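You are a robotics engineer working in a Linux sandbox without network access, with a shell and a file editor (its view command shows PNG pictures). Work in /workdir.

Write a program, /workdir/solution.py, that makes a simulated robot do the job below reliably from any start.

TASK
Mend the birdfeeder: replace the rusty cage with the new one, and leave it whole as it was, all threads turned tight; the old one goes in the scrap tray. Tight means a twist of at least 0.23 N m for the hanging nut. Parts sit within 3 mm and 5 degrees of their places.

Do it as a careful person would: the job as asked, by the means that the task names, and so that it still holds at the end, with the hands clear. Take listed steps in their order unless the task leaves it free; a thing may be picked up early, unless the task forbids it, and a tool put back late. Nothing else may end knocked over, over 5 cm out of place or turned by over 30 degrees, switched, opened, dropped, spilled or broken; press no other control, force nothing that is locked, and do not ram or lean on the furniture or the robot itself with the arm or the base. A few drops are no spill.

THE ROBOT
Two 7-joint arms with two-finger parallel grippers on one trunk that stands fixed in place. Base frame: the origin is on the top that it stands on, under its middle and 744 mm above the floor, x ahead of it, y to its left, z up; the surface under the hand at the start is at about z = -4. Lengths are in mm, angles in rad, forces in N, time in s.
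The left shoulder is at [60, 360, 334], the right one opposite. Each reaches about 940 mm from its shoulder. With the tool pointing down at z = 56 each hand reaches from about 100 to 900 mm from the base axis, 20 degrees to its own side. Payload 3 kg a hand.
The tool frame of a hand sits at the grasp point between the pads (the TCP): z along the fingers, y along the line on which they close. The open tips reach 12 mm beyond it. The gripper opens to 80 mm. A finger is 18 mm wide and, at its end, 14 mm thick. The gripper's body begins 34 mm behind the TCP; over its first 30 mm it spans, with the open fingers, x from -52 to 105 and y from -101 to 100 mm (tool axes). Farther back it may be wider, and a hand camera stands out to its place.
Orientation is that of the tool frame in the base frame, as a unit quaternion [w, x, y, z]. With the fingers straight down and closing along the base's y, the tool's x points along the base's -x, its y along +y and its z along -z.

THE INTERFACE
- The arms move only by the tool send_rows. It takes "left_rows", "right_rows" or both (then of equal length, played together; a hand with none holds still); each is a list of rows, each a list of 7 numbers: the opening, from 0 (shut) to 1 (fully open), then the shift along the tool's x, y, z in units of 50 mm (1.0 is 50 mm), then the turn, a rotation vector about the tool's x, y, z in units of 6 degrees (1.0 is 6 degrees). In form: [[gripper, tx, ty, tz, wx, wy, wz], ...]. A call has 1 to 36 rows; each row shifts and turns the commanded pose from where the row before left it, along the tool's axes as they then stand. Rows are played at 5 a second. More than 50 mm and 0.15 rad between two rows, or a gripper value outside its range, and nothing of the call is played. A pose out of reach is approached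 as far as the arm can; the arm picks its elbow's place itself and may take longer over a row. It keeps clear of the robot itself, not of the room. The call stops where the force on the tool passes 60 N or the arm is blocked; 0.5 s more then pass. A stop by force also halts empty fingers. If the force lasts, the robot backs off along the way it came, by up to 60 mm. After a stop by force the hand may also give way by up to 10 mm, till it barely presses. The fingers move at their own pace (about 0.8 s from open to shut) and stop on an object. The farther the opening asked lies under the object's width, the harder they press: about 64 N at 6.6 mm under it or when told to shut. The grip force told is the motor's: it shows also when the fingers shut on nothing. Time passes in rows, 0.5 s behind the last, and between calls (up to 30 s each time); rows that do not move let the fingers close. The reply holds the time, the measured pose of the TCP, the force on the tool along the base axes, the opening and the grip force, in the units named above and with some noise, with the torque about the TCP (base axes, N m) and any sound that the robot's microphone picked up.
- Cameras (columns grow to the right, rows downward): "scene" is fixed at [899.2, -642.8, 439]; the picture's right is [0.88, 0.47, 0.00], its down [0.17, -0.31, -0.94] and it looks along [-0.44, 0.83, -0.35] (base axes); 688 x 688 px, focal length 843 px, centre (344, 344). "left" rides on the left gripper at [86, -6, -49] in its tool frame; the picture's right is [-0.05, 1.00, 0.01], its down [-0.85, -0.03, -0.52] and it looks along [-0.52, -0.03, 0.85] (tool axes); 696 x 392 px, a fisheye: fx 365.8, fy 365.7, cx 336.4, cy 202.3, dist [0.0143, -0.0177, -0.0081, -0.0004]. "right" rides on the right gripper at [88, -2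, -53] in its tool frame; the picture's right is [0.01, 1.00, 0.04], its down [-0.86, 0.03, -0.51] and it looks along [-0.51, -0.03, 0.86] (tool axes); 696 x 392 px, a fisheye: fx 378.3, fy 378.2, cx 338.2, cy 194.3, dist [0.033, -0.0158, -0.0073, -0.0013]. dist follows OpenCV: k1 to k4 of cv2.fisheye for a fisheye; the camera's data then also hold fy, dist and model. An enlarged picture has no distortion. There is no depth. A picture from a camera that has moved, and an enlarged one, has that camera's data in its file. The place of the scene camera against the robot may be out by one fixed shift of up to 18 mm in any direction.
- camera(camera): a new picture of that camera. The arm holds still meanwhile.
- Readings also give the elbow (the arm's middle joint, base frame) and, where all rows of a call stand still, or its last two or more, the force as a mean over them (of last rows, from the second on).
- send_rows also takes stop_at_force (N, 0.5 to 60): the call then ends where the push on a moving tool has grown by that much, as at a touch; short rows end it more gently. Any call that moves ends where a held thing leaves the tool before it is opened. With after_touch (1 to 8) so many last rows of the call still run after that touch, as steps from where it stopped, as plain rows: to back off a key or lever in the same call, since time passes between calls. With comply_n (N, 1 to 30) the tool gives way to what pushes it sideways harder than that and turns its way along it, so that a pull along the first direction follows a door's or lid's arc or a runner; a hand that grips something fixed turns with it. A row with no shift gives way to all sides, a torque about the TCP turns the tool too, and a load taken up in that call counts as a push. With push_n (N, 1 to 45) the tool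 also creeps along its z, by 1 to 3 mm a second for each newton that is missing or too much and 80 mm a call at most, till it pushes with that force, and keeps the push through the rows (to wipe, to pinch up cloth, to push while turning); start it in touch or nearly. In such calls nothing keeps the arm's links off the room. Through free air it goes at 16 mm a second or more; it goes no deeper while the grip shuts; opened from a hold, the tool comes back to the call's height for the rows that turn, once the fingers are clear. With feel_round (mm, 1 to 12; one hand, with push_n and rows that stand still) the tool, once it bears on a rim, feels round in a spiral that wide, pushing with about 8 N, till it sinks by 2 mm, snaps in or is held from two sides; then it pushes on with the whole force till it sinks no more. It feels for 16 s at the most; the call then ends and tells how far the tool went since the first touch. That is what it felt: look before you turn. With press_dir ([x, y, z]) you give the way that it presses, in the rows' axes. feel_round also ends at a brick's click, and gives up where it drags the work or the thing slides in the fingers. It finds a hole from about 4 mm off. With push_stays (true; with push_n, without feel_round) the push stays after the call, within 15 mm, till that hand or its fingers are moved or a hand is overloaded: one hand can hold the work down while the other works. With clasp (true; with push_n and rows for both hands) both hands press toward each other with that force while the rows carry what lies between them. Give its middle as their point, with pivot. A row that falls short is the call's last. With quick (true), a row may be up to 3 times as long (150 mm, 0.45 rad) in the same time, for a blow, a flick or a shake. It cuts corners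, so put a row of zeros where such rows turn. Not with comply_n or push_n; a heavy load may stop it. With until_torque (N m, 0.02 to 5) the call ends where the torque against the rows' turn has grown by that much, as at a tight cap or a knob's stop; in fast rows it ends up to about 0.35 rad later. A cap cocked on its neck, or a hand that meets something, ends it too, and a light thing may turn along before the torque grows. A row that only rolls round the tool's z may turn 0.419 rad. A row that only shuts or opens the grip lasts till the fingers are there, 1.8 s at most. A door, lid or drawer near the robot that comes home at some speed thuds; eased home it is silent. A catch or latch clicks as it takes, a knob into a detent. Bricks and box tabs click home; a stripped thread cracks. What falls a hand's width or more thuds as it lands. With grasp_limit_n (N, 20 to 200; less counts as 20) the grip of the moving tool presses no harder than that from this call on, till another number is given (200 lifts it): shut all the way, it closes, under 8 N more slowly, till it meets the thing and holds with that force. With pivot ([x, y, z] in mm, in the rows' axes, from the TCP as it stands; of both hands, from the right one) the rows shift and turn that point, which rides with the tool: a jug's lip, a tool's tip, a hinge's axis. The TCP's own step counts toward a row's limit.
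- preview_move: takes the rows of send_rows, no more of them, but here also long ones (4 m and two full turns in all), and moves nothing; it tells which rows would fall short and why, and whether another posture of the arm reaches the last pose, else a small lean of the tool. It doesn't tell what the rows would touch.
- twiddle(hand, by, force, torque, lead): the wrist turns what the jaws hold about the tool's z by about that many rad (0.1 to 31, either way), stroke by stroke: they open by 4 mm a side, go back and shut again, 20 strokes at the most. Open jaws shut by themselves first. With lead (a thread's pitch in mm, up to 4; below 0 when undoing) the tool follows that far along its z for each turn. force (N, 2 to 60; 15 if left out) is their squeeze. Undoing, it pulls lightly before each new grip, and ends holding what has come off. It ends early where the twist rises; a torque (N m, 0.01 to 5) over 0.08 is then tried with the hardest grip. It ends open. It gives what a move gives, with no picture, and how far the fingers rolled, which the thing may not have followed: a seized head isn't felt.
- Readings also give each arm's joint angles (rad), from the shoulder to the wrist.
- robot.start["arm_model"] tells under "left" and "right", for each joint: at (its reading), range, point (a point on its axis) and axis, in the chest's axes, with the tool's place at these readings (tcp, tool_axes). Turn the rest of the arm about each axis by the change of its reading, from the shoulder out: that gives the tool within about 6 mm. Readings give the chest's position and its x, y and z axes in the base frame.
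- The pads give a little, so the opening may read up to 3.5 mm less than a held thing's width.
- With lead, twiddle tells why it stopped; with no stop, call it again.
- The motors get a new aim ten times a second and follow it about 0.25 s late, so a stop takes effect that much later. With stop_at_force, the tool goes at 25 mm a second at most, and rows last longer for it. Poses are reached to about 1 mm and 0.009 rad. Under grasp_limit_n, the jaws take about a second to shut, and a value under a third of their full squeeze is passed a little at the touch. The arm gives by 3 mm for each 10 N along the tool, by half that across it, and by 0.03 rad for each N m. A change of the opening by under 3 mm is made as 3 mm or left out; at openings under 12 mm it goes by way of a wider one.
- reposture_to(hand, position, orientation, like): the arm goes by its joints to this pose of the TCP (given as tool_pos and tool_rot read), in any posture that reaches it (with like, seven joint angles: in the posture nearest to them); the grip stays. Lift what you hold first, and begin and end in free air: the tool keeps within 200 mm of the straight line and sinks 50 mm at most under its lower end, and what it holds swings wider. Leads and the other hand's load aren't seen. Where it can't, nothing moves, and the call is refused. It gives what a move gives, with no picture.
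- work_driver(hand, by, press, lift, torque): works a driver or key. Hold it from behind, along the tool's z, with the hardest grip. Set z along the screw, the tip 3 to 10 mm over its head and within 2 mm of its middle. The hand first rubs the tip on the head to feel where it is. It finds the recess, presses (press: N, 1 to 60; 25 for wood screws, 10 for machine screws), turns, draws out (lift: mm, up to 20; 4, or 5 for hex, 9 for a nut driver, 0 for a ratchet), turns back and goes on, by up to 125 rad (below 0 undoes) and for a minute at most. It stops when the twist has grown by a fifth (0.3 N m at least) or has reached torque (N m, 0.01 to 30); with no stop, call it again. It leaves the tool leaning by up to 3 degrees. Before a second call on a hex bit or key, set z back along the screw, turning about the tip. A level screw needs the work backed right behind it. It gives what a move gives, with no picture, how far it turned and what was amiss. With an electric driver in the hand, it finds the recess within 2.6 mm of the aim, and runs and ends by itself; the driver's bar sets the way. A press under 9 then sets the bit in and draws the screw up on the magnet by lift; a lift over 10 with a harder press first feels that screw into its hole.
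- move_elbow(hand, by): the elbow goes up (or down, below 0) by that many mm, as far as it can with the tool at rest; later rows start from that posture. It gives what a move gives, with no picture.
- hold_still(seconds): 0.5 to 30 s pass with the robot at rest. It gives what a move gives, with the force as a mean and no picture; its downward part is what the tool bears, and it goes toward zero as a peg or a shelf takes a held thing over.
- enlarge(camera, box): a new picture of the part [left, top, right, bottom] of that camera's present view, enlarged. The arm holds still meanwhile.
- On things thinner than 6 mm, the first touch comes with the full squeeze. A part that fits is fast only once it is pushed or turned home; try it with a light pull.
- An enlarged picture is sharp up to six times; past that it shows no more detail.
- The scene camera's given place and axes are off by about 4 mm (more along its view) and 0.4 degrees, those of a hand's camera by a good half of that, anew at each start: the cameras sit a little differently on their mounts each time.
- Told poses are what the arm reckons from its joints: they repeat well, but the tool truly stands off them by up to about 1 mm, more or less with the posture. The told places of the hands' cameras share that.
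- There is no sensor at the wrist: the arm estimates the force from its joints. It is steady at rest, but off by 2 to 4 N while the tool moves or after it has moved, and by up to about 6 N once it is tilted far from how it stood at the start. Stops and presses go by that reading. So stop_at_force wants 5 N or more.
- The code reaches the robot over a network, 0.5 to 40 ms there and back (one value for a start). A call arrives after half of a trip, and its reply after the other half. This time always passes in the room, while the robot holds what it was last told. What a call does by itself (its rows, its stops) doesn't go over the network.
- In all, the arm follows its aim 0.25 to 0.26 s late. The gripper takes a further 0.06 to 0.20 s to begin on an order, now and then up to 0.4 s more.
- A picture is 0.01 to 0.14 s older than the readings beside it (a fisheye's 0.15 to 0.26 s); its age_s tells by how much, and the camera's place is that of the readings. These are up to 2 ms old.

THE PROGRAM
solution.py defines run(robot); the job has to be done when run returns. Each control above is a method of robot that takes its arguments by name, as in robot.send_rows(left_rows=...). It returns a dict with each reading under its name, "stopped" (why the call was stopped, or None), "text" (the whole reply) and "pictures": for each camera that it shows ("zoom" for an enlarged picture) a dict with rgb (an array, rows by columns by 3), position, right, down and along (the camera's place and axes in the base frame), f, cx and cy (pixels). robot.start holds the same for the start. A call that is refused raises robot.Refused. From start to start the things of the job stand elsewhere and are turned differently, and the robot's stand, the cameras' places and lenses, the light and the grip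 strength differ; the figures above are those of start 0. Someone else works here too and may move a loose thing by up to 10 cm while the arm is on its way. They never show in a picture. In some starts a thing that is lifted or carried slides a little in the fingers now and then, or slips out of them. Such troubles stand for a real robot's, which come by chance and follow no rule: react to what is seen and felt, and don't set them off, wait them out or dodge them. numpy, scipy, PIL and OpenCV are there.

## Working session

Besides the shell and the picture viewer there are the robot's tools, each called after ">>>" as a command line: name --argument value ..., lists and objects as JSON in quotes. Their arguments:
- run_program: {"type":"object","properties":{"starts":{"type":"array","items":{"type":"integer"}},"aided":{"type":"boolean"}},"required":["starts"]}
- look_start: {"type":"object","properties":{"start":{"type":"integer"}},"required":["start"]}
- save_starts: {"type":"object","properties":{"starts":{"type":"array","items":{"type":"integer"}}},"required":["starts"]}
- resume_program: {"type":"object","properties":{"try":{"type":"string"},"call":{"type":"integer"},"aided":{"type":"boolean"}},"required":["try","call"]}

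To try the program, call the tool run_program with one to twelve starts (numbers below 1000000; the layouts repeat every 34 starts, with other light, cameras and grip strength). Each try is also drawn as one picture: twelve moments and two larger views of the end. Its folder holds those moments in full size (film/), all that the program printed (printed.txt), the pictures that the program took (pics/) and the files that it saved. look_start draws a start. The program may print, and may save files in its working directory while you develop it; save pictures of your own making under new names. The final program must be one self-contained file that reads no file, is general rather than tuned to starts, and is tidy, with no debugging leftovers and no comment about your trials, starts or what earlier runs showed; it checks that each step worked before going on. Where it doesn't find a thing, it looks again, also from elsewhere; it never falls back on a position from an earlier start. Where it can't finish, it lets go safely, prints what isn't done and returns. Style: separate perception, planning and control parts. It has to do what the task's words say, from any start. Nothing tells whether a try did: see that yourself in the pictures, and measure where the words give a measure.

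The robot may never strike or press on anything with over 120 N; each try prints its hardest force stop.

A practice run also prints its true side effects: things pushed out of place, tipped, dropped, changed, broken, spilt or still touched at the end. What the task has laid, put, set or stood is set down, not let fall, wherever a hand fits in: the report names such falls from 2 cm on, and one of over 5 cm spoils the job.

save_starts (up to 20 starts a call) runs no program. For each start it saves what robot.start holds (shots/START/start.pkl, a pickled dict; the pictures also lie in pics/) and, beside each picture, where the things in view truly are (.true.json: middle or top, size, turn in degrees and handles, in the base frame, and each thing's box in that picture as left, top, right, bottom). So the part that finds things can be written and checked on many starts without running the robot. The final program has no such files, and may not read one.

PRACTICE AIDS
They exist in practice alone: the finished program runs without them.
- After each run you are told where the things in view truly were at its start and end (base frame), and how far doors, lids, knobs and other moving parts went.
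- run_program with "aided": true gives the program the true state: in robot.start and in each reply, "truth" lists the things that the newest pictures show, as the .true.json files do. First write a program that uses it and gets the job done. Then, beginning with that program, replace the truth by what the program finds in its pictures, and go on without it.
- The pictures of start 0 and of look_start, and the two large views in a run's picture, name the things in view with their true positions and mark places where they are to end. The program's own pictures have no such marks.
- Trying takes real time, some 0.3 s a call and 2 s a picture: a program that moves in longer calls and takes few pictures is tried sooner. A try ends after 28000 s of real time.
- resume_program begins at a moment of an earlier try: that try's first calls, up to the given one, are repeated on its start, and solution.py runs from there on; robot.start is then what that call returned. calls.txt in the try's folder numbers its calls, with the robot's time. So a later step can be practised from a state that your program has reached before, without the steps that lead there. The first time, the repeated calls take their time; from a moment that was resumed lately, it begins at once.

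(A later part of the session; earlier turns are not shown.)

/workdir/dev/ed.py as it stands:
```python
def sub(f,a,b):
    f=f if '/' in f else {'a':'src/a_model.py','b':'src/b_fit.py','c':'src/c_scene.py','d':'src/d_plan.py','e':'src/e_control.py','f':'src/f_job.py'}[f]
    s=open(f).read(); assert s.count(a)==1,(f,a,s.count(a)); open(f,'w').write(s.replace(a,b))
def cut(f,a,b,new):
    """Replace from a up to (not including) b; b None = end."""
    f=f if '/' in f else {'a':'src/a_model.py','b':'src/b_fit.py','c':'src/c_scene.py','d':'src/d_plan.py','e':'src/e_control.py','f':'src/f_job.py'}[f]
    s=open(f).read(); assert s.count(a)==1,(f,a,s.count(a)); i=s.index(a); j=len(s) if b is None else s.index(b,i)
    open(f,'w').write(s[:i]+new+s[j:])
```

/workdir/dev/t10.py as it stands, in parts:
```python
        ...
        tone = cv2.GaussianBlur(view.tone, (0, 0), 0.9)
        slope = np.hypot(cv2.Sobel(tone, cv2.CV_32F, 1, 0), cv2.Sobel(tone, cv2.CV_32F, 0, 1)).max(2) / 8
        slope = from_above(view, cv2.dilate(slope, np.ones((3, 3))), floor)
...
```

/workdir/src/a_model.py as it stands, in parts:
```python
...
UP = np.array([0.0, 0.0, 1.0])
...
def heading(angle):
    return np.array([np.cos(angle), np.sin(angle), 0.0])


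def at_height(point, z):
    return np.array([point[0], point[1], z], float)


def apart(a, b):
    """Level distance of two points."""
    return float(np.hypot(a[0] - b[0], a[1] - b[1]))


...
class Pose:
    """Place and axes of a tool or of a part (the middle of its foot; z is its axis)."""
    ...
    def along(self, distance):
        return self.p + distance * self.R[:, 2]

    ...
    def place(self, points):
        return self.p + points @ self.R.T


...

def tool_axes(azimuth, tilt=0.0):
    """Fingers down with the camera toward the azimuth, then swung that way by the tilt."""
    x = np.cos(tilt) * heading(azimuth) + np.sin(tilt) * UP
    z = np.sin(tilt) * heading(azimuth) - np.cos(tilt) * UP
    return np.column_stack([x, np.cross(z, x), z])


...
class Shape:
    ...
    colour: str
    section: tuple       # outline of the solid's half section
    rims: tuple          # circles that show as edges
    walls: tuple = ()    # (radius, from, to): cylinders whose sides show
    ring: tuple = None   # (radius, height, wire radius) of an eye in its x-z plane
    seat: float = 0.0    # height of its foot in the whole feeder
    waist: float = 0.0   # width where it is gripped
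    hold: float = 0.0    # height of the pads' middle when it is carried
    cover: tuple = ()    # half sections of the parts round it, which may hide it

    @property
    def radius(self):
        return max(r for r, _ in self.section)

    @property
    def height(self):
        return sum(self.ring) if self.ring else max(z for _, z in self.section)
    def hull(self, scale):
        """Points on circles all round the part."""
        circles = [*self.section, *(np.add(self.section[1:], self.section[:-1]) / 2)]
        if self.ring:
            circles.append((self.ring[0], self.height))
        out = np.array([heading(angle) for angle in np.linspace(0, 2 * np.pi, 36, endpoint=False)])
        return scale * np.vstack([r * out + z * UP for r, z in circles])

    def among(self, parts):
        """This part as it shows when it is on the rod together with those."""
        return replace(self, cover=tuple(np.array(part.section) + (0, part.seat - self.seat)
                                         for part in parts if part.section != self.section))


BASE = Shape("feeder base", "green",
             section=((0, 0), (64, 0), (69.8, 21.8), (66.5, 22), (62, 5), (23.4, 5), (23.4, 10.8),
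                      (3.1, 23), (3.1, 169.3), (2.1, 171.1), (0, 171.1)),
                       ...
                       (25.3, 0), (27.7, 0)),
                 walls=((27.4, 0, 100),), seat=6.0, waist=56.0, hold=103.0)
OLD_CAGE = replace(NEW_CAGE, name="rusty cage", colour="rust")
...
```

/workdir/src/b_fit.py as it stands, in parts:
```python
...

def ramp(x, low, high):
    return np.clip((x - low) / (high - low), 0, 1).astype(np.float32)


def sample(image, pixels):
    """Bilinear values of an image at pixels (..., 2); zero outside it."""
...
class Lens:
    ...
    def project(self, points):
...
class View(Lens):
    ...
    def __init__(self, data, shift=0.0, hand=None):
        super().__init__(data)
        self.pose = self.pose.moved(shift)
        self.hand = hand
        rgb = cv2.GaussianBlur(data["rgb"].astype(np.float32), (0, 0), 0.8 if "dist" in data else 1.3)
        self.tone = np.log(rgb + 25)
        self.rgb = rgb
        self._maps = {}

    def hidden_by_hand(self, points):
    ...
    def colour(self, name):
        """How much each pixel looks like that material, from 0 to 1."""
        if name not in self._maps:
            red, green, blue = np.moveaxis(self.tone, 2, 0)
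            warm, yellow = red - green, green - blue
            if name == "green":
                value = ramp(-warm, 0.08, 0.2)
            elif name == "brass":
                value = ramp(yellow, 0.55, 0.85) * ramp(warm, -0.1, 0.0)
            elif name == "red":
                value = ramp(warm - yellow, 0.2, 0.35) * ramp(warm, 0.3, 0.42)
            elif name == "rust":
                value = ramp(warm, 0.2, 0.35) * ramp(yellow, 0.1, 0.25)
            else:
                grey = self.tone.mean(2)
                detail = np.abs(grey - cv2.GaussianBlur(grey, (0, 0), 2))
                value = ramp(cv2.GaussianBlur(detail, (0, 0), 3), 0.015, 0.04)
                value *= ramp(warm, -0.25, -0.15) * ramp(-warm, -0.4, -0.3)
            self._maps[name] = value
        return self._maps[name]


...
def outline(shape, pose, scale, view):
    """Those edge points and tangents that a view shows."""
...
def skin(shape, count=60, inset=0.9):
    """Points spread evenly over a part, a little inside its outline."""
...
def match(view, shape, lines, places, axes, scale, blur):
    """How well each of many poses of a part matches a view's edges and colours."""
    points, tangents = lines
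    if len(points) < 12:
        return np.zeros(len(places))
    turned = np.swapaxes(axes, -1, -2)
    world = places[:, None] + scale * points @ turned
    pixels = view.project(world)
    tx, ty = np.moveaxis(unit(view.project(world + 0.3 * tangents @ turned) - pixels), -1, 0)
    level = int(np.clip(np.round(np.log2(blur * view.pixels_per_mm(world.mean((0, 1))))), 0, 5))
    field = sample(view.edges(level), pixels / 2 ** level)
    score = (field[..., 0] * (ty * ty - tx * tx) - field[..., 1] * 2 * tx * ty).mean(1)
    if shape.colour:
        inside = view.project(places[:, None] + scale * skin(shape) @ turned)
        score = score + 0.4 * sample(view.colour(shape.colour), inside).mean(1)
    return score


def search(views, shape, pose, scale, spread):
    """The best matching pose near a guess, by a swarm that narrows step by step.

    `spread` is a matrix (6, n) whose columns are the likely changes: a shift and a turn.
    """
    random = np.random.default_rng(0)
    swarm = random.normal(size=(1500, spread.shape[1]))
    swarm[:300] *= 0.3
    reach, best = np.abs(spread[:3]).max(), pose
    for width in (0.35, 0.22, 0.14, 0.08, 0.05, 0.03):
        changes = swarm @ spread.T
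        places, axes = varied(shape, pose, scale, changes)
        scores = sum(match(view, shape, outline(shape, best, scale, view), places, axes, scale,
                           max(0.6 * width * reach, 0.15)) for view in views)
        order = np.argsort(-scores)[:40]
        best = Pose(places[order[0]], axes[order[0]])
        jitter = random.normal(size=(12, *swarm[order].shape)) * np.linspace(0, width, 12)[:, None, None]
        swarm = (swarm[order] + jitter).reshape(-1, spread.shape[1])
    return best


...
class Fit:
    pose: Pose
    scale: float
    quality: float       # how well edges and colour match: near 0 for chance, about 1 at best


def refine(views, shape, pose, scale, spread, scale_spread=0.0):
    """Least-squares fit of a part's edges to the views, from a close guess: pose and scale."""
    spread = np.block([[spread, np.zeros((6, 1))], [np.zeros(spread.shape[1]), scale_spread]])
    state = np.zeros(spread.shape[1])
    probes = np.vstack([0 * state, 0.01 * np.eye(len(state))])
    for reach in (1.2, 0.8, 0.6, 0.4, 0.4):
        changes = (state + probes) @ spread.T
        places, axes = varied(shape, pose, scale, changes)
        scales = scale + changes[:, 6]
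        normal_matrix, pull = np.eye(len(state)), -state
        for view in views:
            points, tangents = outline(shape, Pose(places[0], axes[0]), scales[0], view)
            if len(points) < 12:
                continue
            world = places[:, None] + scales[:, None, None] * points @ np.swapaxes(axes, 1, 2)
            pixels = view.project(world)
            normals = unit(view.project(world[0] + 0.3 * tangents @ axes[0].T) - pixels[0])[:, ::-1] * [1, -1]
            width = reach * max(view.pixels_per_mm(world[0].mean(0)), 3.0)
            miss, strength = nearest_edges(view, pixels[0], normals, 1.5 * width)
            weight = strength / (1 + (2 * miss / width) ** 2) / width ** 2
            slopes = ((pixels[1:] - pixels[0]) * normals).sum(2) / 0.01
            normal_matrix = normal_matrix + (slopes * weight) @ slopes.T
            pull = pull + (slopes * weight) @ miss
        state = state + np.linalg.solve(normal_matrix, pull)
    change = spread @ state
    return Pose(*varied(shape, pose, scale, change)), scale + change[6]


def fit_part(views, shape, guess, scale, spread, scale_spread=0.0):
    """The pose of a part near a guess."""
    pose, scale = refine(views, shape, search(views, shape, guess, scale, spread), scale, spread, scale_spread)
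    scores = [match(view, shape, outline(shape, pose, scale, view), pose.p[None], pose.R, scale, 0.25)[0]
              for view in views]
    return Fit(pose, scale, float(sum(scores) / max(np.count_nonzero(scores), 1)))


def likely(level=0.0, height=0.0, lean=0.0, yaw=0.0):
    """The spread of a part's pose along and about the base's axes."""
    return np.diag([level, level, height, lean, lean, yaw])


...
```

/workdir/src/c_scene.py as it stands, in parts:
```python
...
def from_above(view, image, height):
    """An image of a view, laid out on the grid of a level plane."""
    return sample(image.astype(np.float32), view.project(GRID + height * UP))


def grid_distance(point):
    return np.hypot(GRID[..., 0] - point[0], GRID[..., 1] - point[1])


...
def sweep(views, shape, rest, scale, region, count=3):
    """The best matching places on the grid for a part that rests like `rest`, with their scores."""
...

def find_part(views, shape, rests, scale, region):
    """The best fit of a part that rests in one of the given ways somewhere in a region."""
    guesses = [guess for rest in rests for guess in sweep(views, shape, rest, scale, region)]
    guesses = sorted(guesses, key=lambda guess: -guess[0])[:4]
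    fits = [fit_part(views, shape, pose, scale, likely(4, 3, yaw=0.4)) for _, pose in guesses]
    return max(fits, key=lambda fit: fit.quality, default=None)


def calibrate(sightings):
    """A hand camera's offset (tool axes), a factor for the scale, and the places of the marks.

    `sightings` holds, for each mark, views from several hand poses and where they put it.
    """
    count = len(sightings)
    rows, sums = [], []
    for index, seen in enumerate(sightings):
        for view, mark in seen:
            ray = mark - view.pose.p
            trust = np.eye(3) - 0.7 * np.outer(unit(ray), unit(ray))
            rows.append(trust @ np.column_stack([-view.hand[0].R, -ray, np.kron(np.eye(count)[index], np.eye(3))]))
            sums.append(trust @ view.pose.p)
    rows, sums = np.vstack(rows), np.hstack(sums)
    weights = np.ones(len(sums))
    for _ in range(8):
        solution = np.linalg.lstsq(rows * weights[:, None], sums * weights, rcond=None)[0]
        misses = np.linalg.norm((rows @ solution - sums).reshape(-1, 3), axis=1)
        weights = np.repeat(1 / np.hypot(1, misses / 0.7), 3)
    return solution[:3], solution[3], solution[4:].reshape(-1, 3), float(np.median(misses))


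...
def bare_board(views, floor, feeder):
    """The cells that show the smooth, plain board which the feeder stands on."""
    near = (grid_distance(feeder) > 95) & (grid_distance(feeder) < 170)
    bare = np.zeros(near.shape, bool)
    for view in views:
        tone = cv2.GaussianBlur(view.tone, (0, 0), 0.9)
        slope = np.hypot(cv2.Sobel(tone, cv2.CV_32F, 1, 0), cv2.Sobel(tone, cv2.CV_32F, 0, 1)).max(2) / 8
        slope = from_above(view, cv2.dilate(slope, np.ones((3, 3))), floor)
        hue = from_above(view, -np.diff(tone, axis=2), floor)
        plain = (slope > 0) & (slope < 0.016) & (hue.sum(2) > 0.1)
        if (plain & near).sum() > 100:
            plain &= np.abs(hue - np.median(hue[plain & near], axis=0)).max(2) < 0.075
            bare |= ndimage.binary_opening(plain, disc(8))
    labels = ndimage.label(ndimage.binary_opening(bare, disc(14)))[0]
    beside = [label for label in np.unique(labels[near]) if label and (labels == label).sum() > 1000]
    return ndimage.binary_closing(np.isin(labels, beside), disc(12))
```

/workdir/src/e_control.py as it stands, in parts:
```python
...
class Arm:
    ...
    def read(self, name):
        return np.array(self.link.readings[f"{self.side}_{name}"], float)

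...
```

View /workdir/dev/a.png

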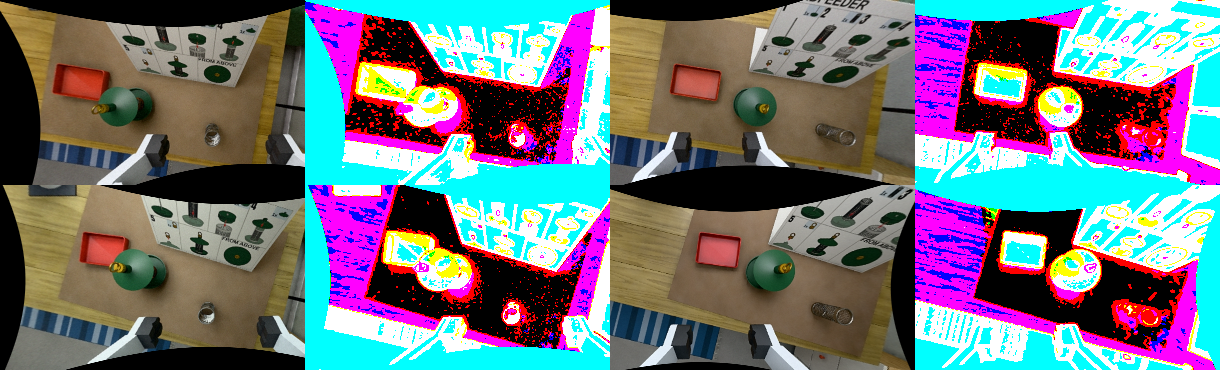

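```bash
cd /workdir && cp -r src src_014 && python3 - <<'P'
exec(open('dev/ed.py').read())
# ---- model
cut('a','        circles = [*self.section,','    def among(self, parts):','''        circles = [*self.section, *(np.add(self.section[1:], self.section[:-1]) / 2)]
        out = np.array([heading(angle) for angle in np.linspace(0, 2 * np.pi, 36, endpoint=False)])
        points = [r * out + z * UP for r, z in circles]
        if self.ring:
            radius, height, wire = self.ring
            points.append((radius + wire) * out[:, [0, 2, 1]] + height * UP)
        return scale * np.vstack(points)

    def resting(self, scale, axes, point):
        """Its pose when it is turned like the axes and just touches a level surface at the point."""
        body = self.hull(scale) @ axes.T
        return Pose(point - at_height(body.mean(0), body[:, 2].min()), axes)

''')
sub('a','''    cover: tuple = ()''','''    reversible: bool = False      # whether its two ends are alike
    cover: tuple = ()''')
sub('a','waist=56.0, hold=103.0)','waist=56.0, hold=103.0, reversible=True)')
sub('a','''def tool_axes(''','''def tipped(lean, direction=0.0, spin=0.0):
    """The axes of a part that leans."""
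    return Rotation.from_euler("ZXZ", [direction, lean, spin]).as_matrix()


def tool_axes(''')
# ---- fit
sub('b','''        self.rgb = rgb
        self._maps = {}
''','''        self.clear = np.ones(self.size[::-1], np.float32)
        self._maps = {}

    def leave_out(self, things):
        """From now on, ignores what just these things (sets of points) cover."""
        self.clear[:] = 1
        for points in things:
            cv2.fillConvexPoly(self.clear, cv2.convexHull(np.int32(np.clip(self.project(points), -9999, 9999))), 0)
''')
cut('b','    score = (field[..., 0] * (ty','def search(','''    agreement = field[..., 0] * (ty * ty - tx * tx) - field[..., 1] * 2 * tx * ty
    score = (agreement * sample(view.clear, pixels)).mean(1)
    if shape.colour:
        inside = view.project(places[:, None] + scale * skin(shape) @ turned)
        score = score + 0.4 * sample(view.colour(shape.colour), inside).mean(1)
    return score


''')
sub('b','''            self._maps[name] = value
        return self._maps[name]''','''            self._maps[name] = value
        return self._maps[name] * self.clear''')
sub('b','weight = strength / (1 + (2 * miss / width) ** 2) / width ** 2','weight = strength * sample(view.clear, pixels[0]) / (1 + (2 * miss / width) ** 2) / width ** 2')
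sub('b','''about 1 at best
''','''about 1 at best
    extent: float        # number of edge points in view

    @property
    def evidence(self):
        """Of two poses that match equally well, the one that explains more edges has more."""
        return self.quality * self.extent ** 0.3
''')
cut('b','    scores = [match(view, shape, outline(shape, pose, scale, view), pose.p[None]','def likely(','''    score = share = extent = 0.0
    for view in views:
        lines = outline(shape, pose, scale, view)
        if len(lines[0]) >= FEWEST_POINTS:
            clear = sample(view.clear, view.project(pose.place(scale * lines[0])))
            score += match(view, shape, lines, pose.p[None], pose.R, scale, 0.25)[0]
            share, extent = share + clear.mean(), extent + clear.sum()
    return Fit(pose, scale, float(score / max(share, 0.7)), float(extent))


''')
s=open('src/b_fit.py').read().replace('len(points) < 12','len(points) < FEWEST_POINTS').replace('\ndef ramp(','\nFEWEST_POINTS = 12      # a view that shows fewer edge points of a part is not used\n\n\ndef ramp(',1); open('src/b_fit.py','w').write(s)
# ---- scene
cut('c','def find_part(','def calibrate(','''def likely_places(views, shape, scale, floor, region):
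    """Points where wide views suggest the part, standing or lying; the likeliest first."""
    turns = [tipped(0)] + [tipped(np.pi / 2, direction) for direction in np.arange(4) * np.pi / 4]
    guesses = [guess for axes in turns
               for guess in sweep(views, shape, shape.resting(scale, axes, floor * UP), scale, region)]
    places = []
    for _, pose in sorted(guesses, key=lambda guess: -guess[0]):
        middle = pose.along(scale * shape.height / 2)
        if all(apart(middle, place) > shape.radius + 15 for place in places):
            places.append(at_height(middle, floor))
    return places


def find_tumbled(view, shape, scale, place):
    """The best fit, in a close-up, of a part that rests in any way near a place; or None."""
    guesses = []
    for lean, count in ((0, 1), (0.35, 5), (0.7, 8), (1.15, 10), (1.57, 12), (2.0, 10), (2.5, 8), (np.pi, 1)):
        if not (shape.reversible and lean > 1.6):
            turns = [tipped(lean, direction, spin) for direction in np.arange(count) * 2 * np.pi / count
                     for spin in ((0, 1.05, 2.1) if shape.ring else (0,))]
            found = [guess for axes in turns for guess in sweep(
                [view], shape, shape.resting(scale, axes, place[2] * UP), scale, grid_distance(place) < 45, 1)]
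            guesses += sorted(found, key=lambda guess: -guess[0])[:2]
    fits = [fit_part([view], shape, pose, scale, likely(4, 5, 0.15 if pose.lean > 0.1 else 0, 0.3))
            for _, pose in guesses]
    return max(fits, key=lambda fit: fit.evidence * (1.03 if fit.pose.lean < 0.01 else 1), default=None)


''')
cut('c','        slope = np.hypot(cv2.Sobel(tone','        if (plain & near)','''        grey = tone.mean(2)
        slope = np.hypot(cv2.Sobel(grey, cv2.CV_32F, 1, 0), cv2.Sobel(grey, cv2.CV_32F, 0, 1)) / 8
        slope = from_above(view, cv2.dilate(slope, np.ones((3, 3))), floor)
        hue = from_above(view, -np.diff(tone, axis=2), floor)
        grain = np.percentile(slope[slope > 0], 10)
        plain = (slope > 0) & (slope < 0.008 + 1.6 * grain) & (hue.sum(2) > 0.1)
''')
P
python3 dev/t9.py 013_start{0,3,4,5,6,8} 014_start{1,2,9,10,11,12,13,14,15,16,17}
```

```text
013_start0 ([584.0, -84.0], 'r', 270) ([536.0, 220.0], 'l', 200) ([576.0, -180.0], 'r', 125) 0.0s
013_start3 ([492.0, 0.0], 'r', 270) ([648.0, 264.0], 'l', 220) ([584.0, 4.0], 'r', 125) 0.0s
013_start4 ([572.0, -88.0], 'r', 270) ([660.0, 224.0], 'l', 220) ([596.0, -168.0], 'r', 125) 0.1s
013_start5 ([632.0, -152.0], 'r', 270) ([612.0, 148.0], 'l', 200) ([636.0, -240.0], 'r', 125) 0.1s
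013_start6 ([564.0, -52.0], 'r', 270) ([588.0, 272.0], 'l', 220) ([632.0, -104.0], 'r', 125) 0.1s
013_start8 ([532.0, -96.0], 'r', 270) ([576.0, 236.0], 'l', 220) ([604.0, -68.0], 'r', 145) 0.1s
014_start1 ([556.0, -76.0], 'r', 270) ([596.0, -180.0], 'r', 125) ([616.0, -64.0], 'r', 165) 0.4s
014_start2 ([464.0, -40.0], 'r', 270) ([588.0, 224.0], 'l', 180) ([532.0, -24.0], 'r', 145) 0.2s
014_start9 ([512.0, -68.0], 'r', 270) ([604.0, 224.0], 'l', 220) ([592.0, -40.0], 'r', 125) 0.0s
014_start10 ([540.0, -116.0], 'r', 270) ([540.0, -232.0], 'r', 125) ([640.0, 160.0], 'l', 200) 0.1s
014_start11 ([588.0, -180.0], 'r', 270) ([612.0, 144.0], 'l', 220) ([560.0, 276.0], 'l', 200) 0.2s
014_start12 ([476.0, 32.0], 'r', 225) ([552.0, -52.0], 'r', 125) ([564.0, 388.0], 'l', 220) 0.3s
014_start13 ([528.0, -100.0], 'r', 270) ([568.0, 220.0], 'l', 220) ([604.0, -136.0], 'r', 125) 0.1s
014_start14 ([484.0, -28.0], 'r', 270) ([628.0, 232.0], 'l', 220) ([564.0, -12.0], 'r', 125) 0.1s
014_start15 ([616.0, -124.0], 'r', 270) ([652.0, 136.0], 'l', 200) ([612.0, -204.0], 'r', 125) 0.2s
014_start16 ([556.0, -68.0], 'r', 270) ([632.0, 136.0], 'l', 180) ([536.0, -148.0], 'r', 125) 0.2s
014_start17 ([572.0, -32.0], 'r', 270) ([576.0, 356.0], 'l', 220) ([600.0, -112.0], 'r', 125) 0.0s
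```

View /workdir/dev/a.png

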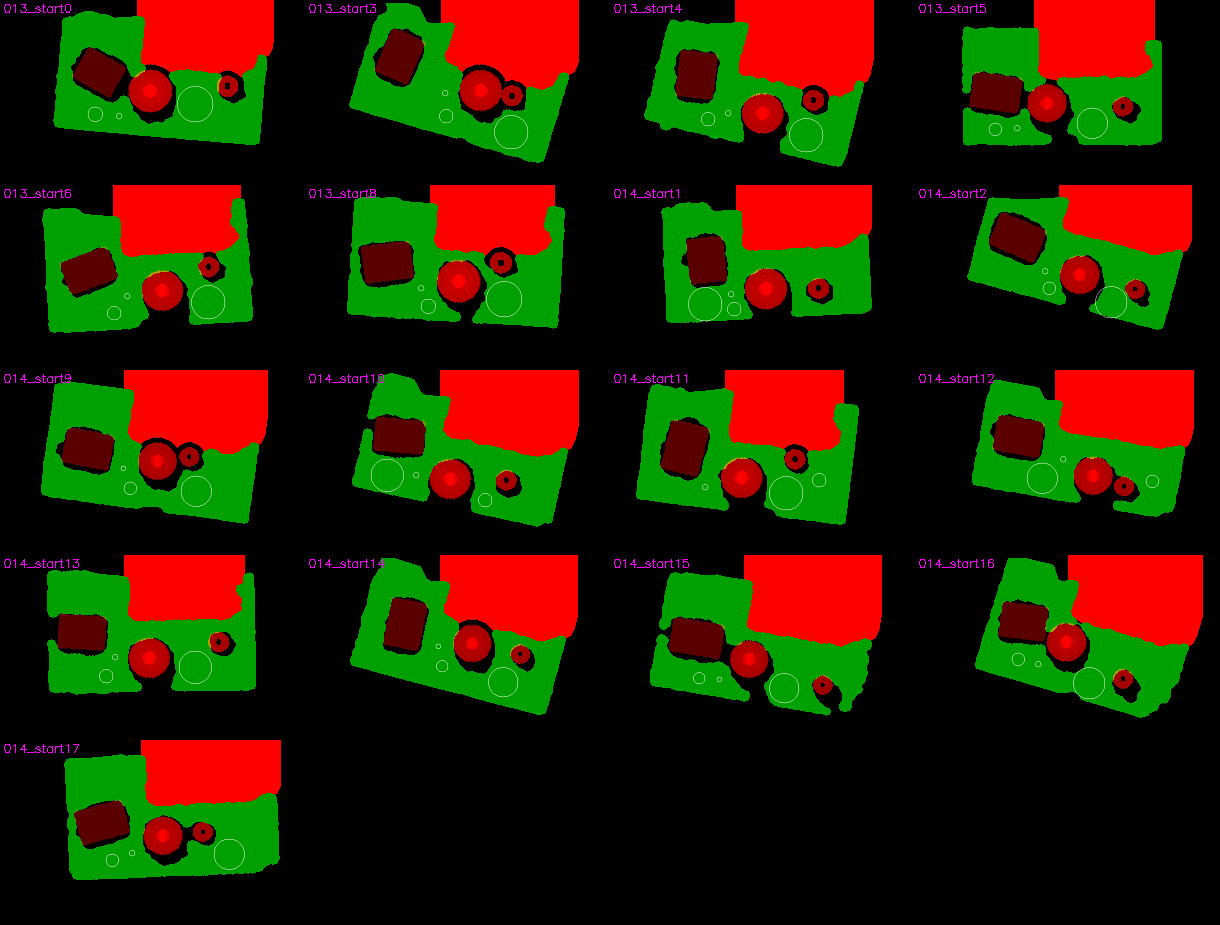

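```bash
cd /workdir && ls && wc -l src/*.py && cat src/a_model.py src/b_fit.py
```

```text
dev
pics
runs
shots
solution.py
src
src_014
start0
  189 src/a_model.py
  312 src/b_fit.py
  131 src/c_scene.py
  157 src/d_plan.py
  132 src/e_control.py
  481 src/f_job.py
 1402 total
"""Mends the birdfeeder: nut, hood and collar come off, the rusty cage goes to the scrap
tray, the new cage goes on, and the feeder is put together again and turned tight.

Parts of the file: geometry and models, perception, planning, control, the job.
Lengths are in mm, angles in rad, forces in N, torques in N m.
"""
from contextlib import contextmanager
from dataclasses import dataclass, replace
from itertools import islice

import cv2
import numpy as np
from scipy import ndimage
from scipy.spatial.transform import Rotation

# ======================================================================================
# Geometry and models
# ======================================================================================

UP = np.array([0.0, 0.0, 1.0])


class Trouble(Exception):
    """A step did not work."""


def unit(v):
    return v / np.maximum(np.linalg.norm(v, axis=-1, keepdims=True), 1e-9)


def rotation(vector):
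    return Rotation.from_rotvec(vector).as_matrix()


def rotation_vector(matrix):
    return Rotation.from_matrix(matrix).as_rotvec()


def swing(a, b):
    """The least rotation that takes direction a to direction b."""
    normal = np.cross(a, b)
    return rotation(unit(normal) * np.arctan2(np.linalg.norm(normal), a @ b))


def heading(angle):
    return np.array([np.cos(angle), np.sin(angle), 0.0])


def at_height(point, z):
    return np.array([point[0], point[1], z], float)


def apart(a, b):
    """Level distance of two points."""
    return float(np.hypot(a[0] - b[0], a[1] - b[1]))


@dataclass
class Pose:
    """Place and axes of a tool or of a part (the middle of its foot; z is its axis)."""
    p: np.ndarray
    R: np.ndarray

    def __matmul__(self, other):
        return Pose(self.p + self.R @ other.p, self.R @ other.R)

    def inverse(self):
        return Pose(-self.R.T @ self.p, self.R.T)

    def moved(self, shift):
        return Pose(self.p + shift, self.R)

    def along(self, distance):
        return self.p + distance * self.R[:, 2]

    @property
    def lean(self):
        return float(np.arccos(np.clip(self.R[2, 2], -1, 1)))

    @property
    def yaw(self):
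        return float(np.arctan2(self.R[1, 0], self.R[0, 0]))

    @property
    def azimuth(self):
        """Of a tool: the way its camera side faces, within the span that a wrist rolls through."""
        return float((np.arctan2(self.R[0, 1], -self.R[1, 1]) - 1.2) % (2 * np.pi) + 1.2)

    def place(self, points):
        return self.p + points @ self.R.T


def upright(point, yaw=0.0):
    return Pose(np.array(point, float), rotation(UP * yaw))


def tipped(lean, direction=0.0, spin=0.0):
    """The axes of a part that leans."""
    return Rotation.from_euler("ZXZ", [direction, lean, spin]).as_matrix()


def tool_axes(azimuth, tilt=0.0):
    """Fingers down with the camera toward the azimuth, then swung that way by the tilt."""
    x = np.cos(tilt) * heading(azimuth) + np.sin(tilt) * UP
    z = np.sin(tilt) * heading(azimuth) - np.cos(tilt) * UP
    return np.column_stack([x, np.cross(z, x), z])


@dataclass(frozen=True, eq=False)
class Shape:
    """A round part at nominal size, as (radius, height) pairs about its axis.

    All parts of a feeder share one scale, which is measured.
    """
    name: str
    colour: str
    section: tuple       # outline of the solid's half section
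    rims: tuple          # circles that show as edges
    walls: tuple = ()    # (radius, from, to): cylinders whose sides show
    ring: tuple = None   # (radius, height, wire radius) of an eye in its x-z plane
    seat: float = 0.0    # height of its foot in the whole feeder
    waist: float = 0.0   # width where it is gripped
    hold: float = 0.0    # height of the pads' middle when it is carried
    reversible: bool = False      # whether its two ends are alike
    cover: tuple = ()    # half sections of the parts round it, which may hide it

    @property
    def radius(self):
        return max(r for r, _ in self.section)

    @property
    def height(self):
        return sum(self.ring) if self.ring else max(z for _, z in self.section)

    def hull(self, scale):
        """Points on circles all round the part."""
        circles = [*self.section, *(np.add(self.section[1:], self.section[:-1]) / 2)]
        out = np.array([heading(angle) for angle in np.linspace(0, 2 * np.pi, 36, endpoint=False)])
        points = [r * out + z * UP for r, z in circles]
        if self.ring:
            radius, height, wire = self.ring
            points.append((radius + wire) * out[:, [0, 2, 1]] + height * UP)
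        return scale * np.vstack(points)

    def resting(self, scale, axes, point):
        """Its pose when it is turned like the axes and just touches a level surface at the point."""
        body = self.hull(scale) @ axes.T
        return Pose(point - at_height(body.mean(0), body[:, 2].min()), axes)

    def among(self, parts):
        """This part as it shows when it is on the rod together with those."""
        return replace(self, cover=tuple(np.array(part.section) + (0, part.seat - self.seat)
                                         for part in parts if part.section != self.section))


BASE = Shape("feeder base", "green",
             section=((0, 0), (64, 0), (69.8, 21.8), (66.5, 22), (62, 5), (23.4, 5), (23.4, 10.8),
                      (3.1, 23), (3.1, 169.3), (2.1, 171.1), (0, 171.1)),
             rims=((69.8, 21.8), (66.5, 22), (23.4, 10.8), (2.1, 171.1)), walls=((3.1, 125, 169),))
ROD = replace(BASE, name="rod", colour=None, rims=((2.1, 171.1), (3.1, 169.3)), walls=((3.1, 162, 169),), hold=166.0)
NEW_CAGE = Shape("new cage", "steel",
                 section=((25.2, 0), (27.4, 0), (27.4, 100.2), (28, 100.2), (28, 110.8), (25.2, 110.8)),
                 rims=((28, 110.8), (25.1, 110.8), (25.1, 100.4), (28.1, 100.2), (25.1, 9.1), (27.7, 9.1),
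                       (25.3, 0), (27.7, 0)),
                 walls=((27.4, 0, 100),), seat=6.0, waist=56.0, hold=103.0, reversible=True)
OLD_CAGE = replace(NEW_CAGE, name="rusty cage", colour="rust")
COLLAR = Shape("collar", "green",
               section=((4.6, 0), (22, 0), (24.5, 3), (24.5, 8), (28.5, 8), (28.5, 22.2), (4.6, 22.3)),
               rims=((28.5, 22.1), (4.6, 22.3), (28.4, 8), (22, 0), (4.6, 0)), walls=((28.6, 8, 22),),
               seat=109.3, waist=57.2, hold=21.0)
HOOD = Shape("hood", "green",
             section=((5, 14.5), (35, 14.5), (68, 0), (68, 1.5), (13.1, 25.6), (13, 44.5), (5, 44.7)),
             rims=((68.1, 1.5), (12.8, 44.4), (5, 44.7), (13.1, 25.6)), walls=((13.25, 26, 44),),
             seat=117.4, waist=25.8, hold=39.0)
NUT = Shape("hanging nut", "brass",
            section=((0, 0), (8, 0), (8, 4.3), (13.1, 4.3), (13.1, 14.5), (12.6, 15.2), (7.3, 15.2), (6, 17.3), (0, 17.3)),
            rims=((12.63, 15.27), (13.15, 14.56), (13.1, 4.3), (7.3, 15.2), (6, 17.3)), walls=((13.3, 4.5, 14.5),),
            ring=(12.64, 28.5, 2.33), seat=161.7, waist=25.8, hold=12.0)
FEEDER = Shape("feeder", "green",
               section=((0, 0), (64, 0), (69.8, 21.8), (66.5, 22), (62, 5), (27.4, 5), (27.4, 130),
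                        (68, 117.4), (68, 118.9), (13.1, 143), (13.1, 176), (2, 178), (2, 205), (0, 205)),
               rims=((69.8, 21.8), (66.5, 22), (68.1, 118.9), (13.1, 143)), walls=((13.2, 143, 176),), hold=118.0)

NUT_SHOULDER = 17.0      # height of the face that the nut's eye stands on
THREAD_PITCH = 1.0
PAD_MIDDLE = 3.0         # how far the pads' middle lies beyond the TCP
FINGER_TIP = 12.0
TRAY_HEIGHT = 30.0
TRAY_FLOOR = 4.0

# ======================================================================================
# Perception: pictures in, poses out
# ======================================================================================

FEWEST_POINTS = 12      # a view that shows fewer edge points of a part is not used


def ramp(x, low, high):
    return np.clip((x - low) / (high - low), 0, 1).astype(np.float32)


def sample(image, pixels):
    """Bilinear values of an image at pixels (..., 2); zero outside it."""
    flat = pixels.reshape(-1, 2).astype(np.float32)
    count = len(flat)
    padded = np.pad(flat, ((0, 1024 - count % 1024), (0, 0))).reshape(-1, 1024, 2)
    values = cv2.remap(image, padded, None, cv2.INTER_LINEAR)
    return values.reshape(-1, *image.shape[2:])[:count].reshape(pixels.shape[:-1] + image.shape[2:])


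class Lens:
    """A camera's place and optics."""

    def __init__(self, data, pose=None):
        self.data = data
        self.pose = pose or Pose(np.array(data["position"], float),
                                 np.column_stack([data["right"], data["down"], data["along"]]))
        self.size = np.array(data["rgb"].shape[1::-1])

    def project(self, points):
        local = (points - self.pose.p) @ self.pose.R
        if self.data.get("model") == "fisheye":
            off_axis = np.maximum(np.hypot(local[..., 0], local[..., 1]), 1e-9)
            angle = np.minimum(np.arctan2(off_axis, local[..., 2]), 1.3)
            gain = angle * np.polyval([*self.data["dist"][::-1], 1], angle ** 2) / off_axis
        else:
            gain = 1 / np.maximum(local[..., 2], 1.0)
        focal = [self.data["f"], self.data.get("fy", self.data["f"])]
        return local[..., :2] * gain[..., None] * focal + [self.data["cx"] - 0.5, self.data["cy"] - 0.5]

    def shows(self, pixels, border=3):
        return np.all((pixels >= border) & (pixels < self.size - 1 - border), axis=-1)

    def pixels_per_mm(self, point):
        return self.data["f"] / np.linalg.norm(point - self.pose.p)

    def box_round(self, points, margin):
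        """The square of the picture to enlarge for these points and a margin (mm) round them."""
        pixels, middle = np.clip(self.project(points), 0, self.size), points.mean(0)
        low, high = pixels.min(0), pixels.max(0)
        half = (high - low).max() / 2 + margin * self.pixels_per_mm(middle)
        half = np.clip(half / (unit(middle - self.pose.p) @ self.pose.R[:, 2]) ** 2, 58, self.size.min() / 2)
        corner = np.clip((low + high) / 2 - half, 0, self.size - 2 * half).astype(int)
        return [int(v) for v in (*corner, *(corner + int(2 * half)))]


class View(Lens):
    """A picture with its edge and colour maps. `hand` is (tool pose, opening) of a hand in it."""

    def __init__(self, data, shift=0.0, hand=None):
        super().__init__(data)
        self.pose = self.pose.moved(shift)
        self.hand = hand
        rgb = cv2.GaussianBlur(data["rgb"].astype(np.float32), (0, 0), 0.8 if "dist" in data else 1.3)
        self.tone = np.log(rgb + 25)
        self.clear = np.ones(self.size[::-1], np.float32)
        self._maps = {}

    def leave_out(self, things):
        """From now on, ignores what just these things (sets of points) cover."""
        self.clear[:] = 1
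        for points in things:
            cv2.fillConvexPoly(self.clear, cv2.convexHull(np.int32(np.clip(self.project(points), -9999, 9999))), 0)

    def hidden_by_hand(self, points):
        if self.hand is None:
            return np.zeros(points.shape[:-1], bool)
        tool, opening = self.hand
        eye = (self.pose.p - tool.p) @ tool.R
        way = (points - self.pose.p) @ tool.R + 1e-9
        finger = np.array([[-10, opening / 2 + 0.5, -45], [10, opening / 2 + 22, 13]])
        hidden = False
        for box in (finger, finger * [1, -1, 1], np.array([[-28, -102, -110], [28, 102, -36]])):
            a, b = (box[0] - eye) / way, (box[1] - eye) / way
            enter, leave = np.minimum(a, b).max(-1), np.maximum(a, b).min(-1)
            hidden = hidden | ((enter < leave) & (enter < 1) & (leave > 0))
        return hidden

    def edges(self, level):
        """Edges as doubled-angle vectors of length up to one, at 1 / 2**level of the size."""
        if "edges" not in self._maps:
            gx = cv2.Sobel(self.tone, cv2.CV_32F, 1, 0) / 8
            gy = cv2.Sobel(self.tone, cv2.CV_32F, 0, 1) / 8
            field = np.dstack([(gx * gx - gy * gy).sum(2), 2 * (gx * gy).sum(2)])
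            power = np.linalg.norm(field, axis=2)
            floor = 6 * np.median(power) + 0.008 ** 2
            self._maps["edges"] = field / (cv2.dilate(power, np.ones((5, 5))) + floor)[..., None]
        if level not in self._maps:
            field = self._maps["edges"]
            for _ in range(level):
                field = 2 * cv2.pyrDown(field)
            field = cv2.GaussianBlur(field, (0, 0), 0.9)
            length = np.linalg.norm(field, axis=2, keepdims=True) + 1e-6
            self._maps[level] = field * np.tanh(1.3 * length) / length
        return self._maps[level]

    def colour(self, name):
        """How much each pixel looks like that material, from 0 to 1."""
        if name not in self._maps:
            red, green, blue = np.moveaxis(self.tone, 2, 0)
            warm, yellow = red - green, green - blue
            if name == "green":
                value = ramp(-warm, 0.08, 0.2)
            elif name == "brass":
                value = ramp(yellow, 0.55, 0.85) * ramp(warm, -0.1, 0.0)
            elif name == "red":
                value = ramp(warm - yellow, 0.2, 0.35) * ramp(warm, 0.3, 0.42)
            elif name == "rust":
                value = ramp(warm, 0.2, 0.35) * ramp(yellow, 0.1, 0.25)
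            else:
                grey = self.tone.mean(2)
                detail = np.abs(grey - cv2.GaussianBlur(grey, (0, 0), 2))
                value = ramp(cv2.GaussianBlur(detail, (0, 0), 3), 0.015, 0.04)
                value *= ramp(warm, -0.25, -0.15) * ramp(-warm, -0.4, -0.3)
            self._maps[name] = value
        return self._maps[name] * self.clear


def unhidden(shape, points, eye):
    """Which points on a part are not covered by the part itself, seen from the eye."""
    steps = np.cumsum(np.linspace(0.6, 2.0, 180))
    rays = points[:, None] + steps[:, None] * unit(eye - points)[:, None]
    solid = np.zeros((5 * 215, 5 * 75), np.uint8)
    for section in (shape.section, *shape.cover):
        cv2.fillPoly(solid, [np.int32(np.array(section) * 5)], 1)
    solid = cv2.erode(solid, np.ones((3, 3)))
    covered = sample(solid, 5 * np.dstack([np.hypot(rays[..., 0], rays[..., 1]), rays[..., 2]])) > 0
    if shape.ring:
        radius, height, wire = shape.ring
        gap = np.hypot(np.hypot(rays[..., 0], rays[..., 2] - height) - radius, rays[..., 1])
        covered |= gap < wire - 0.2
    return ~covered.any(1)


def edge_points(shape, eye):
    """Points and tangents of a part's edges as seen from the eye, all in its own nominal frame."""
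    points, tangents = [], []
    for radius, height in shape.rims:
        angle = np.linspace(0, 2 * np.pi, int(9 * np.sqrt(radius)) + 8, endpoint=False)
        out = np.column_stack([np.cos(angle), np.sin(angle), 0 * angle])
        points.append(radius * out + height * UP)
        tangents.append(np.cross(UP, out))
    for radius, low, high in shape.walls:
        if np.hypot(*eye[:2]) > 1.5 * radius:
            heights = np.linspace(low, high, int(2 * np.sqrt(high - low)) + 3)[1:-1, None]
            for side in (-1, 1):
                angle = np.arctan2(eye[1], eye[0]) + side * np.arccos(radius / np.hypot(*eye[:2]))
                points.append(radius * heading(angle) + heights * UP)
                tangents.append(np.tile(UP, (len(heights), 1)))
    if shape.ring:
        radius, height, wire = shape.ring
        angle = np.linspace(-1.0, np.pi + 1.0, 30)
        out = np.column_stack([np.cos(angle), 0 * angle, np.sin(angle)])
        middle, tangent = radius * out + height * UP, np.cross([0, 1, 0], out)
        for side in (-1, 1):
            points.append(middle + side * wire * unit(np.cross(tangent, eye - middle)))
            tangents.append(tangent)
    return np.vstack(points), np.vstack(tangents)


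def outline(shape, pose, scale, view):
    """Those edge points and tangents that a view shows."""
    eye = (view.pose.p - pose.p) @ pose.R / scale
    points, tangents = edge_points(shape, eye)
    world = pose.place(scale * points)
    keep = unhidden(shape, points, eye) & view.shows(view.project(world)) & ~view.hidden_by_hand(world)
    return points[keep], tangents[keep]


def skin(shape, count=60, inset=0.9):
    """Points spread evenly over a part, a little inside its outline."""
    corners = np.array(shape.section, float)
    bands = np.linalg.norm(np.diff(corners, axis=0), axis=1) * (corners[1:, 0] + corners[:-1, 0])
    area = np.cumsum([0, *bands])
    radius, height = (np.interp(np.linspace(0, area[-1], count), area, column) for column in corners.T)
    angle = 2.4 * np.arange(count)
    return np.column_stack([inset * radius * np.cos(angle), inset * radius * np.sin(angle), height])


def varied(shape, pose, scale, changes):
    """Places and axes after changes (..., 6): a shift, and a turn about the grip point."""
    axes = rotation(changes[..., 3:6]) @ pose.R
    return pose.along(scale * shape.hold) + changes[..., :3] - scale * shape.hold * axes[..., 2], axes


def match(view, shape, lines, places, axes, scale, blur):
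    """How well each of many poses of a part matches a view's edges and colours."""
    points, tangents = lines
    if len(points) < FEWEST_POINTS:
        return np.zeros(len(places))
    turned = np.swapaxes(axes, -1, -2)
    world = places[:, None] + scale * points @ turned
    pixels = view.project(world)
    tx, ty = np.moveaxis(unit(view.project(world + 0.3 * tangents @ turned) - pixels), -1, 0)
    level = int(np.clip(np.round(np.log2(blur * view.pixels_per_mm(world.mean((0, 1))))), 0, 5))
    field = sample(view.edges(level), pixels / 2 ** level)
    agreement = field[..., 0] * (ty * ty - tx * tx) - field[..., 1] * 2 * tx * ty
    score = (agreement * sample(view.clear, pixels)).mean(1)
    if shape.colour:
        inside = view.project(places[:, None] + scale * skin(shape) @ turned)
        score = score + 0.4 * sample(view.colour(shape.colour), inside).mean(1)
    return score


def search(views, shape, pose, scale, spread):
    """The best matching pose near a guess, by a swarm that narrows step by step.

    `spread` is a matrix (6, n) whose columns are the likely changes: a shift and a turn.
    """
    random = np.random.default_rng(0)
    swarm = random.normal(size=(1500, spread.shape[1]))
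    swarm[:300] *= 0.3
    reach, best = np.abs(spread[:3]).max(), pose
    for width in (0.35, 0.22, 0.14, 0.08, 0.05, 0.03):
        changes = swarm @ spread.T
        places, axes = varied(shape, pose, scale, changes)
        scores = sum(match(view, shape, outline(shape, best, scale, view), places, axes, scale,
                           max(0.6 * width * reach, 0.15)) for view in views)
        order = np.argsort(-scores)[:40]
        best = Pose(places[order[0]], axes[order[0]])
        jitter = random.normal(size=(12, *swarm[order].shape)) * np.linspace(0, width, 12)[:, None, None]
        swarm = (swarm[order] + jitter).reshape(-1, spread.shape[1])
    return best


def nearest_edges(view, pixels, normals, reach):
    """Distance along each normal to the likeliest edge within reach, and that edge's weight."""
    offsets = np.arange(-np.ceil(reach) - 2, np.ceil(reach) + 3)
    line = pixels[:, None] + offsets[:, None] * normals[:, None]
    across = normals[:, None, ::-1] * [1, -1]
    profile = sum(sample(view.tone, np.clip(line + k * across, 0, view.size - 1)) for k in (-1.5, 0, 1.5)) / 3
    slope = np.linalg.norm(profile[:, 2:] - profile[:, :-2], axis=2) / 2
    before, here, after = slope[:, :-2], slope[:, 1:-1], slope[:, 2:]
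    strength = here ** 2 / (here ** 2 + 0.012 ** 2) * ((here >= before) & (here > after))
    pick = np.argmax(strength * here ** 0.25 * np.exp(-(offsets[2:-2] / reach) ** 2), axis=1)
    before, here, after, strength = (a[np.arange(len(pick)), pick] for a in (before, here, after, strength))
    return offsets[2:-2][pick] + np.clip((after - before) / (4 * here - 2 * before - 2 * after + 1e-9), -1, 1), strength


@dataclass
class Fit:
    pose: Pose
    scale: float
    quality: float       # how well edges and colour match: near 0 for chance, about 1 at best
    extent: float        # number of edge points in view

    @property
    def evidence(self):
        """Of two poses that match equally well, the one that explains more edges has more."""
        return self.quality * self.extent ** 0.3


def refine(views, shape, pose, scale, spread, scale_spread=0.0):
    """Least-squares fit of a part's edges to the views, from a close guess: pose and scale."""
    spread = np.block([[spread, np.zeros((6, 1))], [np.zeros(spread.shape[1]), scale_spread]])
    state = np.zeros(spread.shape[1])
    probes = np.vstack([0 * state, 0.01 * np.eye(len(state))])
    for reach in (1.2, 0.8, 0.6, 0.4, 0.4):
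        changes = (state + probes) @ spread.T
        places, axes = varied(shape, pose, scale, changes)
        scales = scale + changes[:, 6]
        normal_matrix, pull = np.eye(len(state)), -state
        for view in views:
            points, tangents = outline(shape, Pose(places[0], axes[0]), scales[0], view)
            if len(points) < FEWEST_POINTS:
                continue
            world = places[:, None] + scales[:, None, None] * points @ np.swapaxes(axes, 1, 2)
            pixels = view.project(world)
            normals = unit(view.project(world[0] + 0.3 * tangents @ axes[0].T) - pixels[0])[:, ::-1] * [1, -1]
            width = reach * max(view.pixels_per_mm(world[0].mean(0)), 3.0)
            miss, strength = nearest_edges(view, pixels[0], normals, 1.5 * width)
            weight = strength * sample(view.clear, pixels[0]) / (1 + (2 * miss / width) ** 2) / width ** 2
            slopes = ((pixels[1:] - pixels[0]) * normals).sum(2) / 0.01
            normal_matrix = normal_matrix + (slopes * weight) @ slopes.T
            pull = pull + (slopes * weight) @ miss
        state = state + np.linalg.solve(normal_matrix, pull)
    change = spread @ state
    return Pose(*varied(shape, pose, scale, change)), scale + change[6]


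def fit_part(views, shape, guess, scale, spread, scale_spread=0.0):
    """The pose of a part near a guess."""
    pose, scale = refine(views, shape, search(views, shape, guess, scale, spread), scale, spread, scale_spread)
    score = share = extent = 0.0
    for view in views:
        lines = outline(shape, pose, scale, view)
        if len(lines[0]) >= FEWEST_POINTS:
            clear = sample(view.clear, view.project(pose.place(scale * lines[0])))
            score += match(view, shape, lines, pose.p[None], pose.R, scale, 0.25)[0]
            share, extent = share + clear.mean(), extent + clear.sum()
    return Fit(pose, scale, float(score / max(share, 0.7)), float(extent))


def likely(level=0.0, height=0.0, lean=0.0, yaw=0.0):
    """The spread of a part's pose along and about the base's axes."""
    return np.diag([level, level, height, lean, lean, yaw])


def likely_in_grip(tool, slide, swivel):
    """The spread of a held part's pose: it slides on the pads and swivels between them."""
    return np.kron(np.eye(2), tool.R) @ np.diag([slide, 1.0, slide, 0.02, swivel, 0.02])
```

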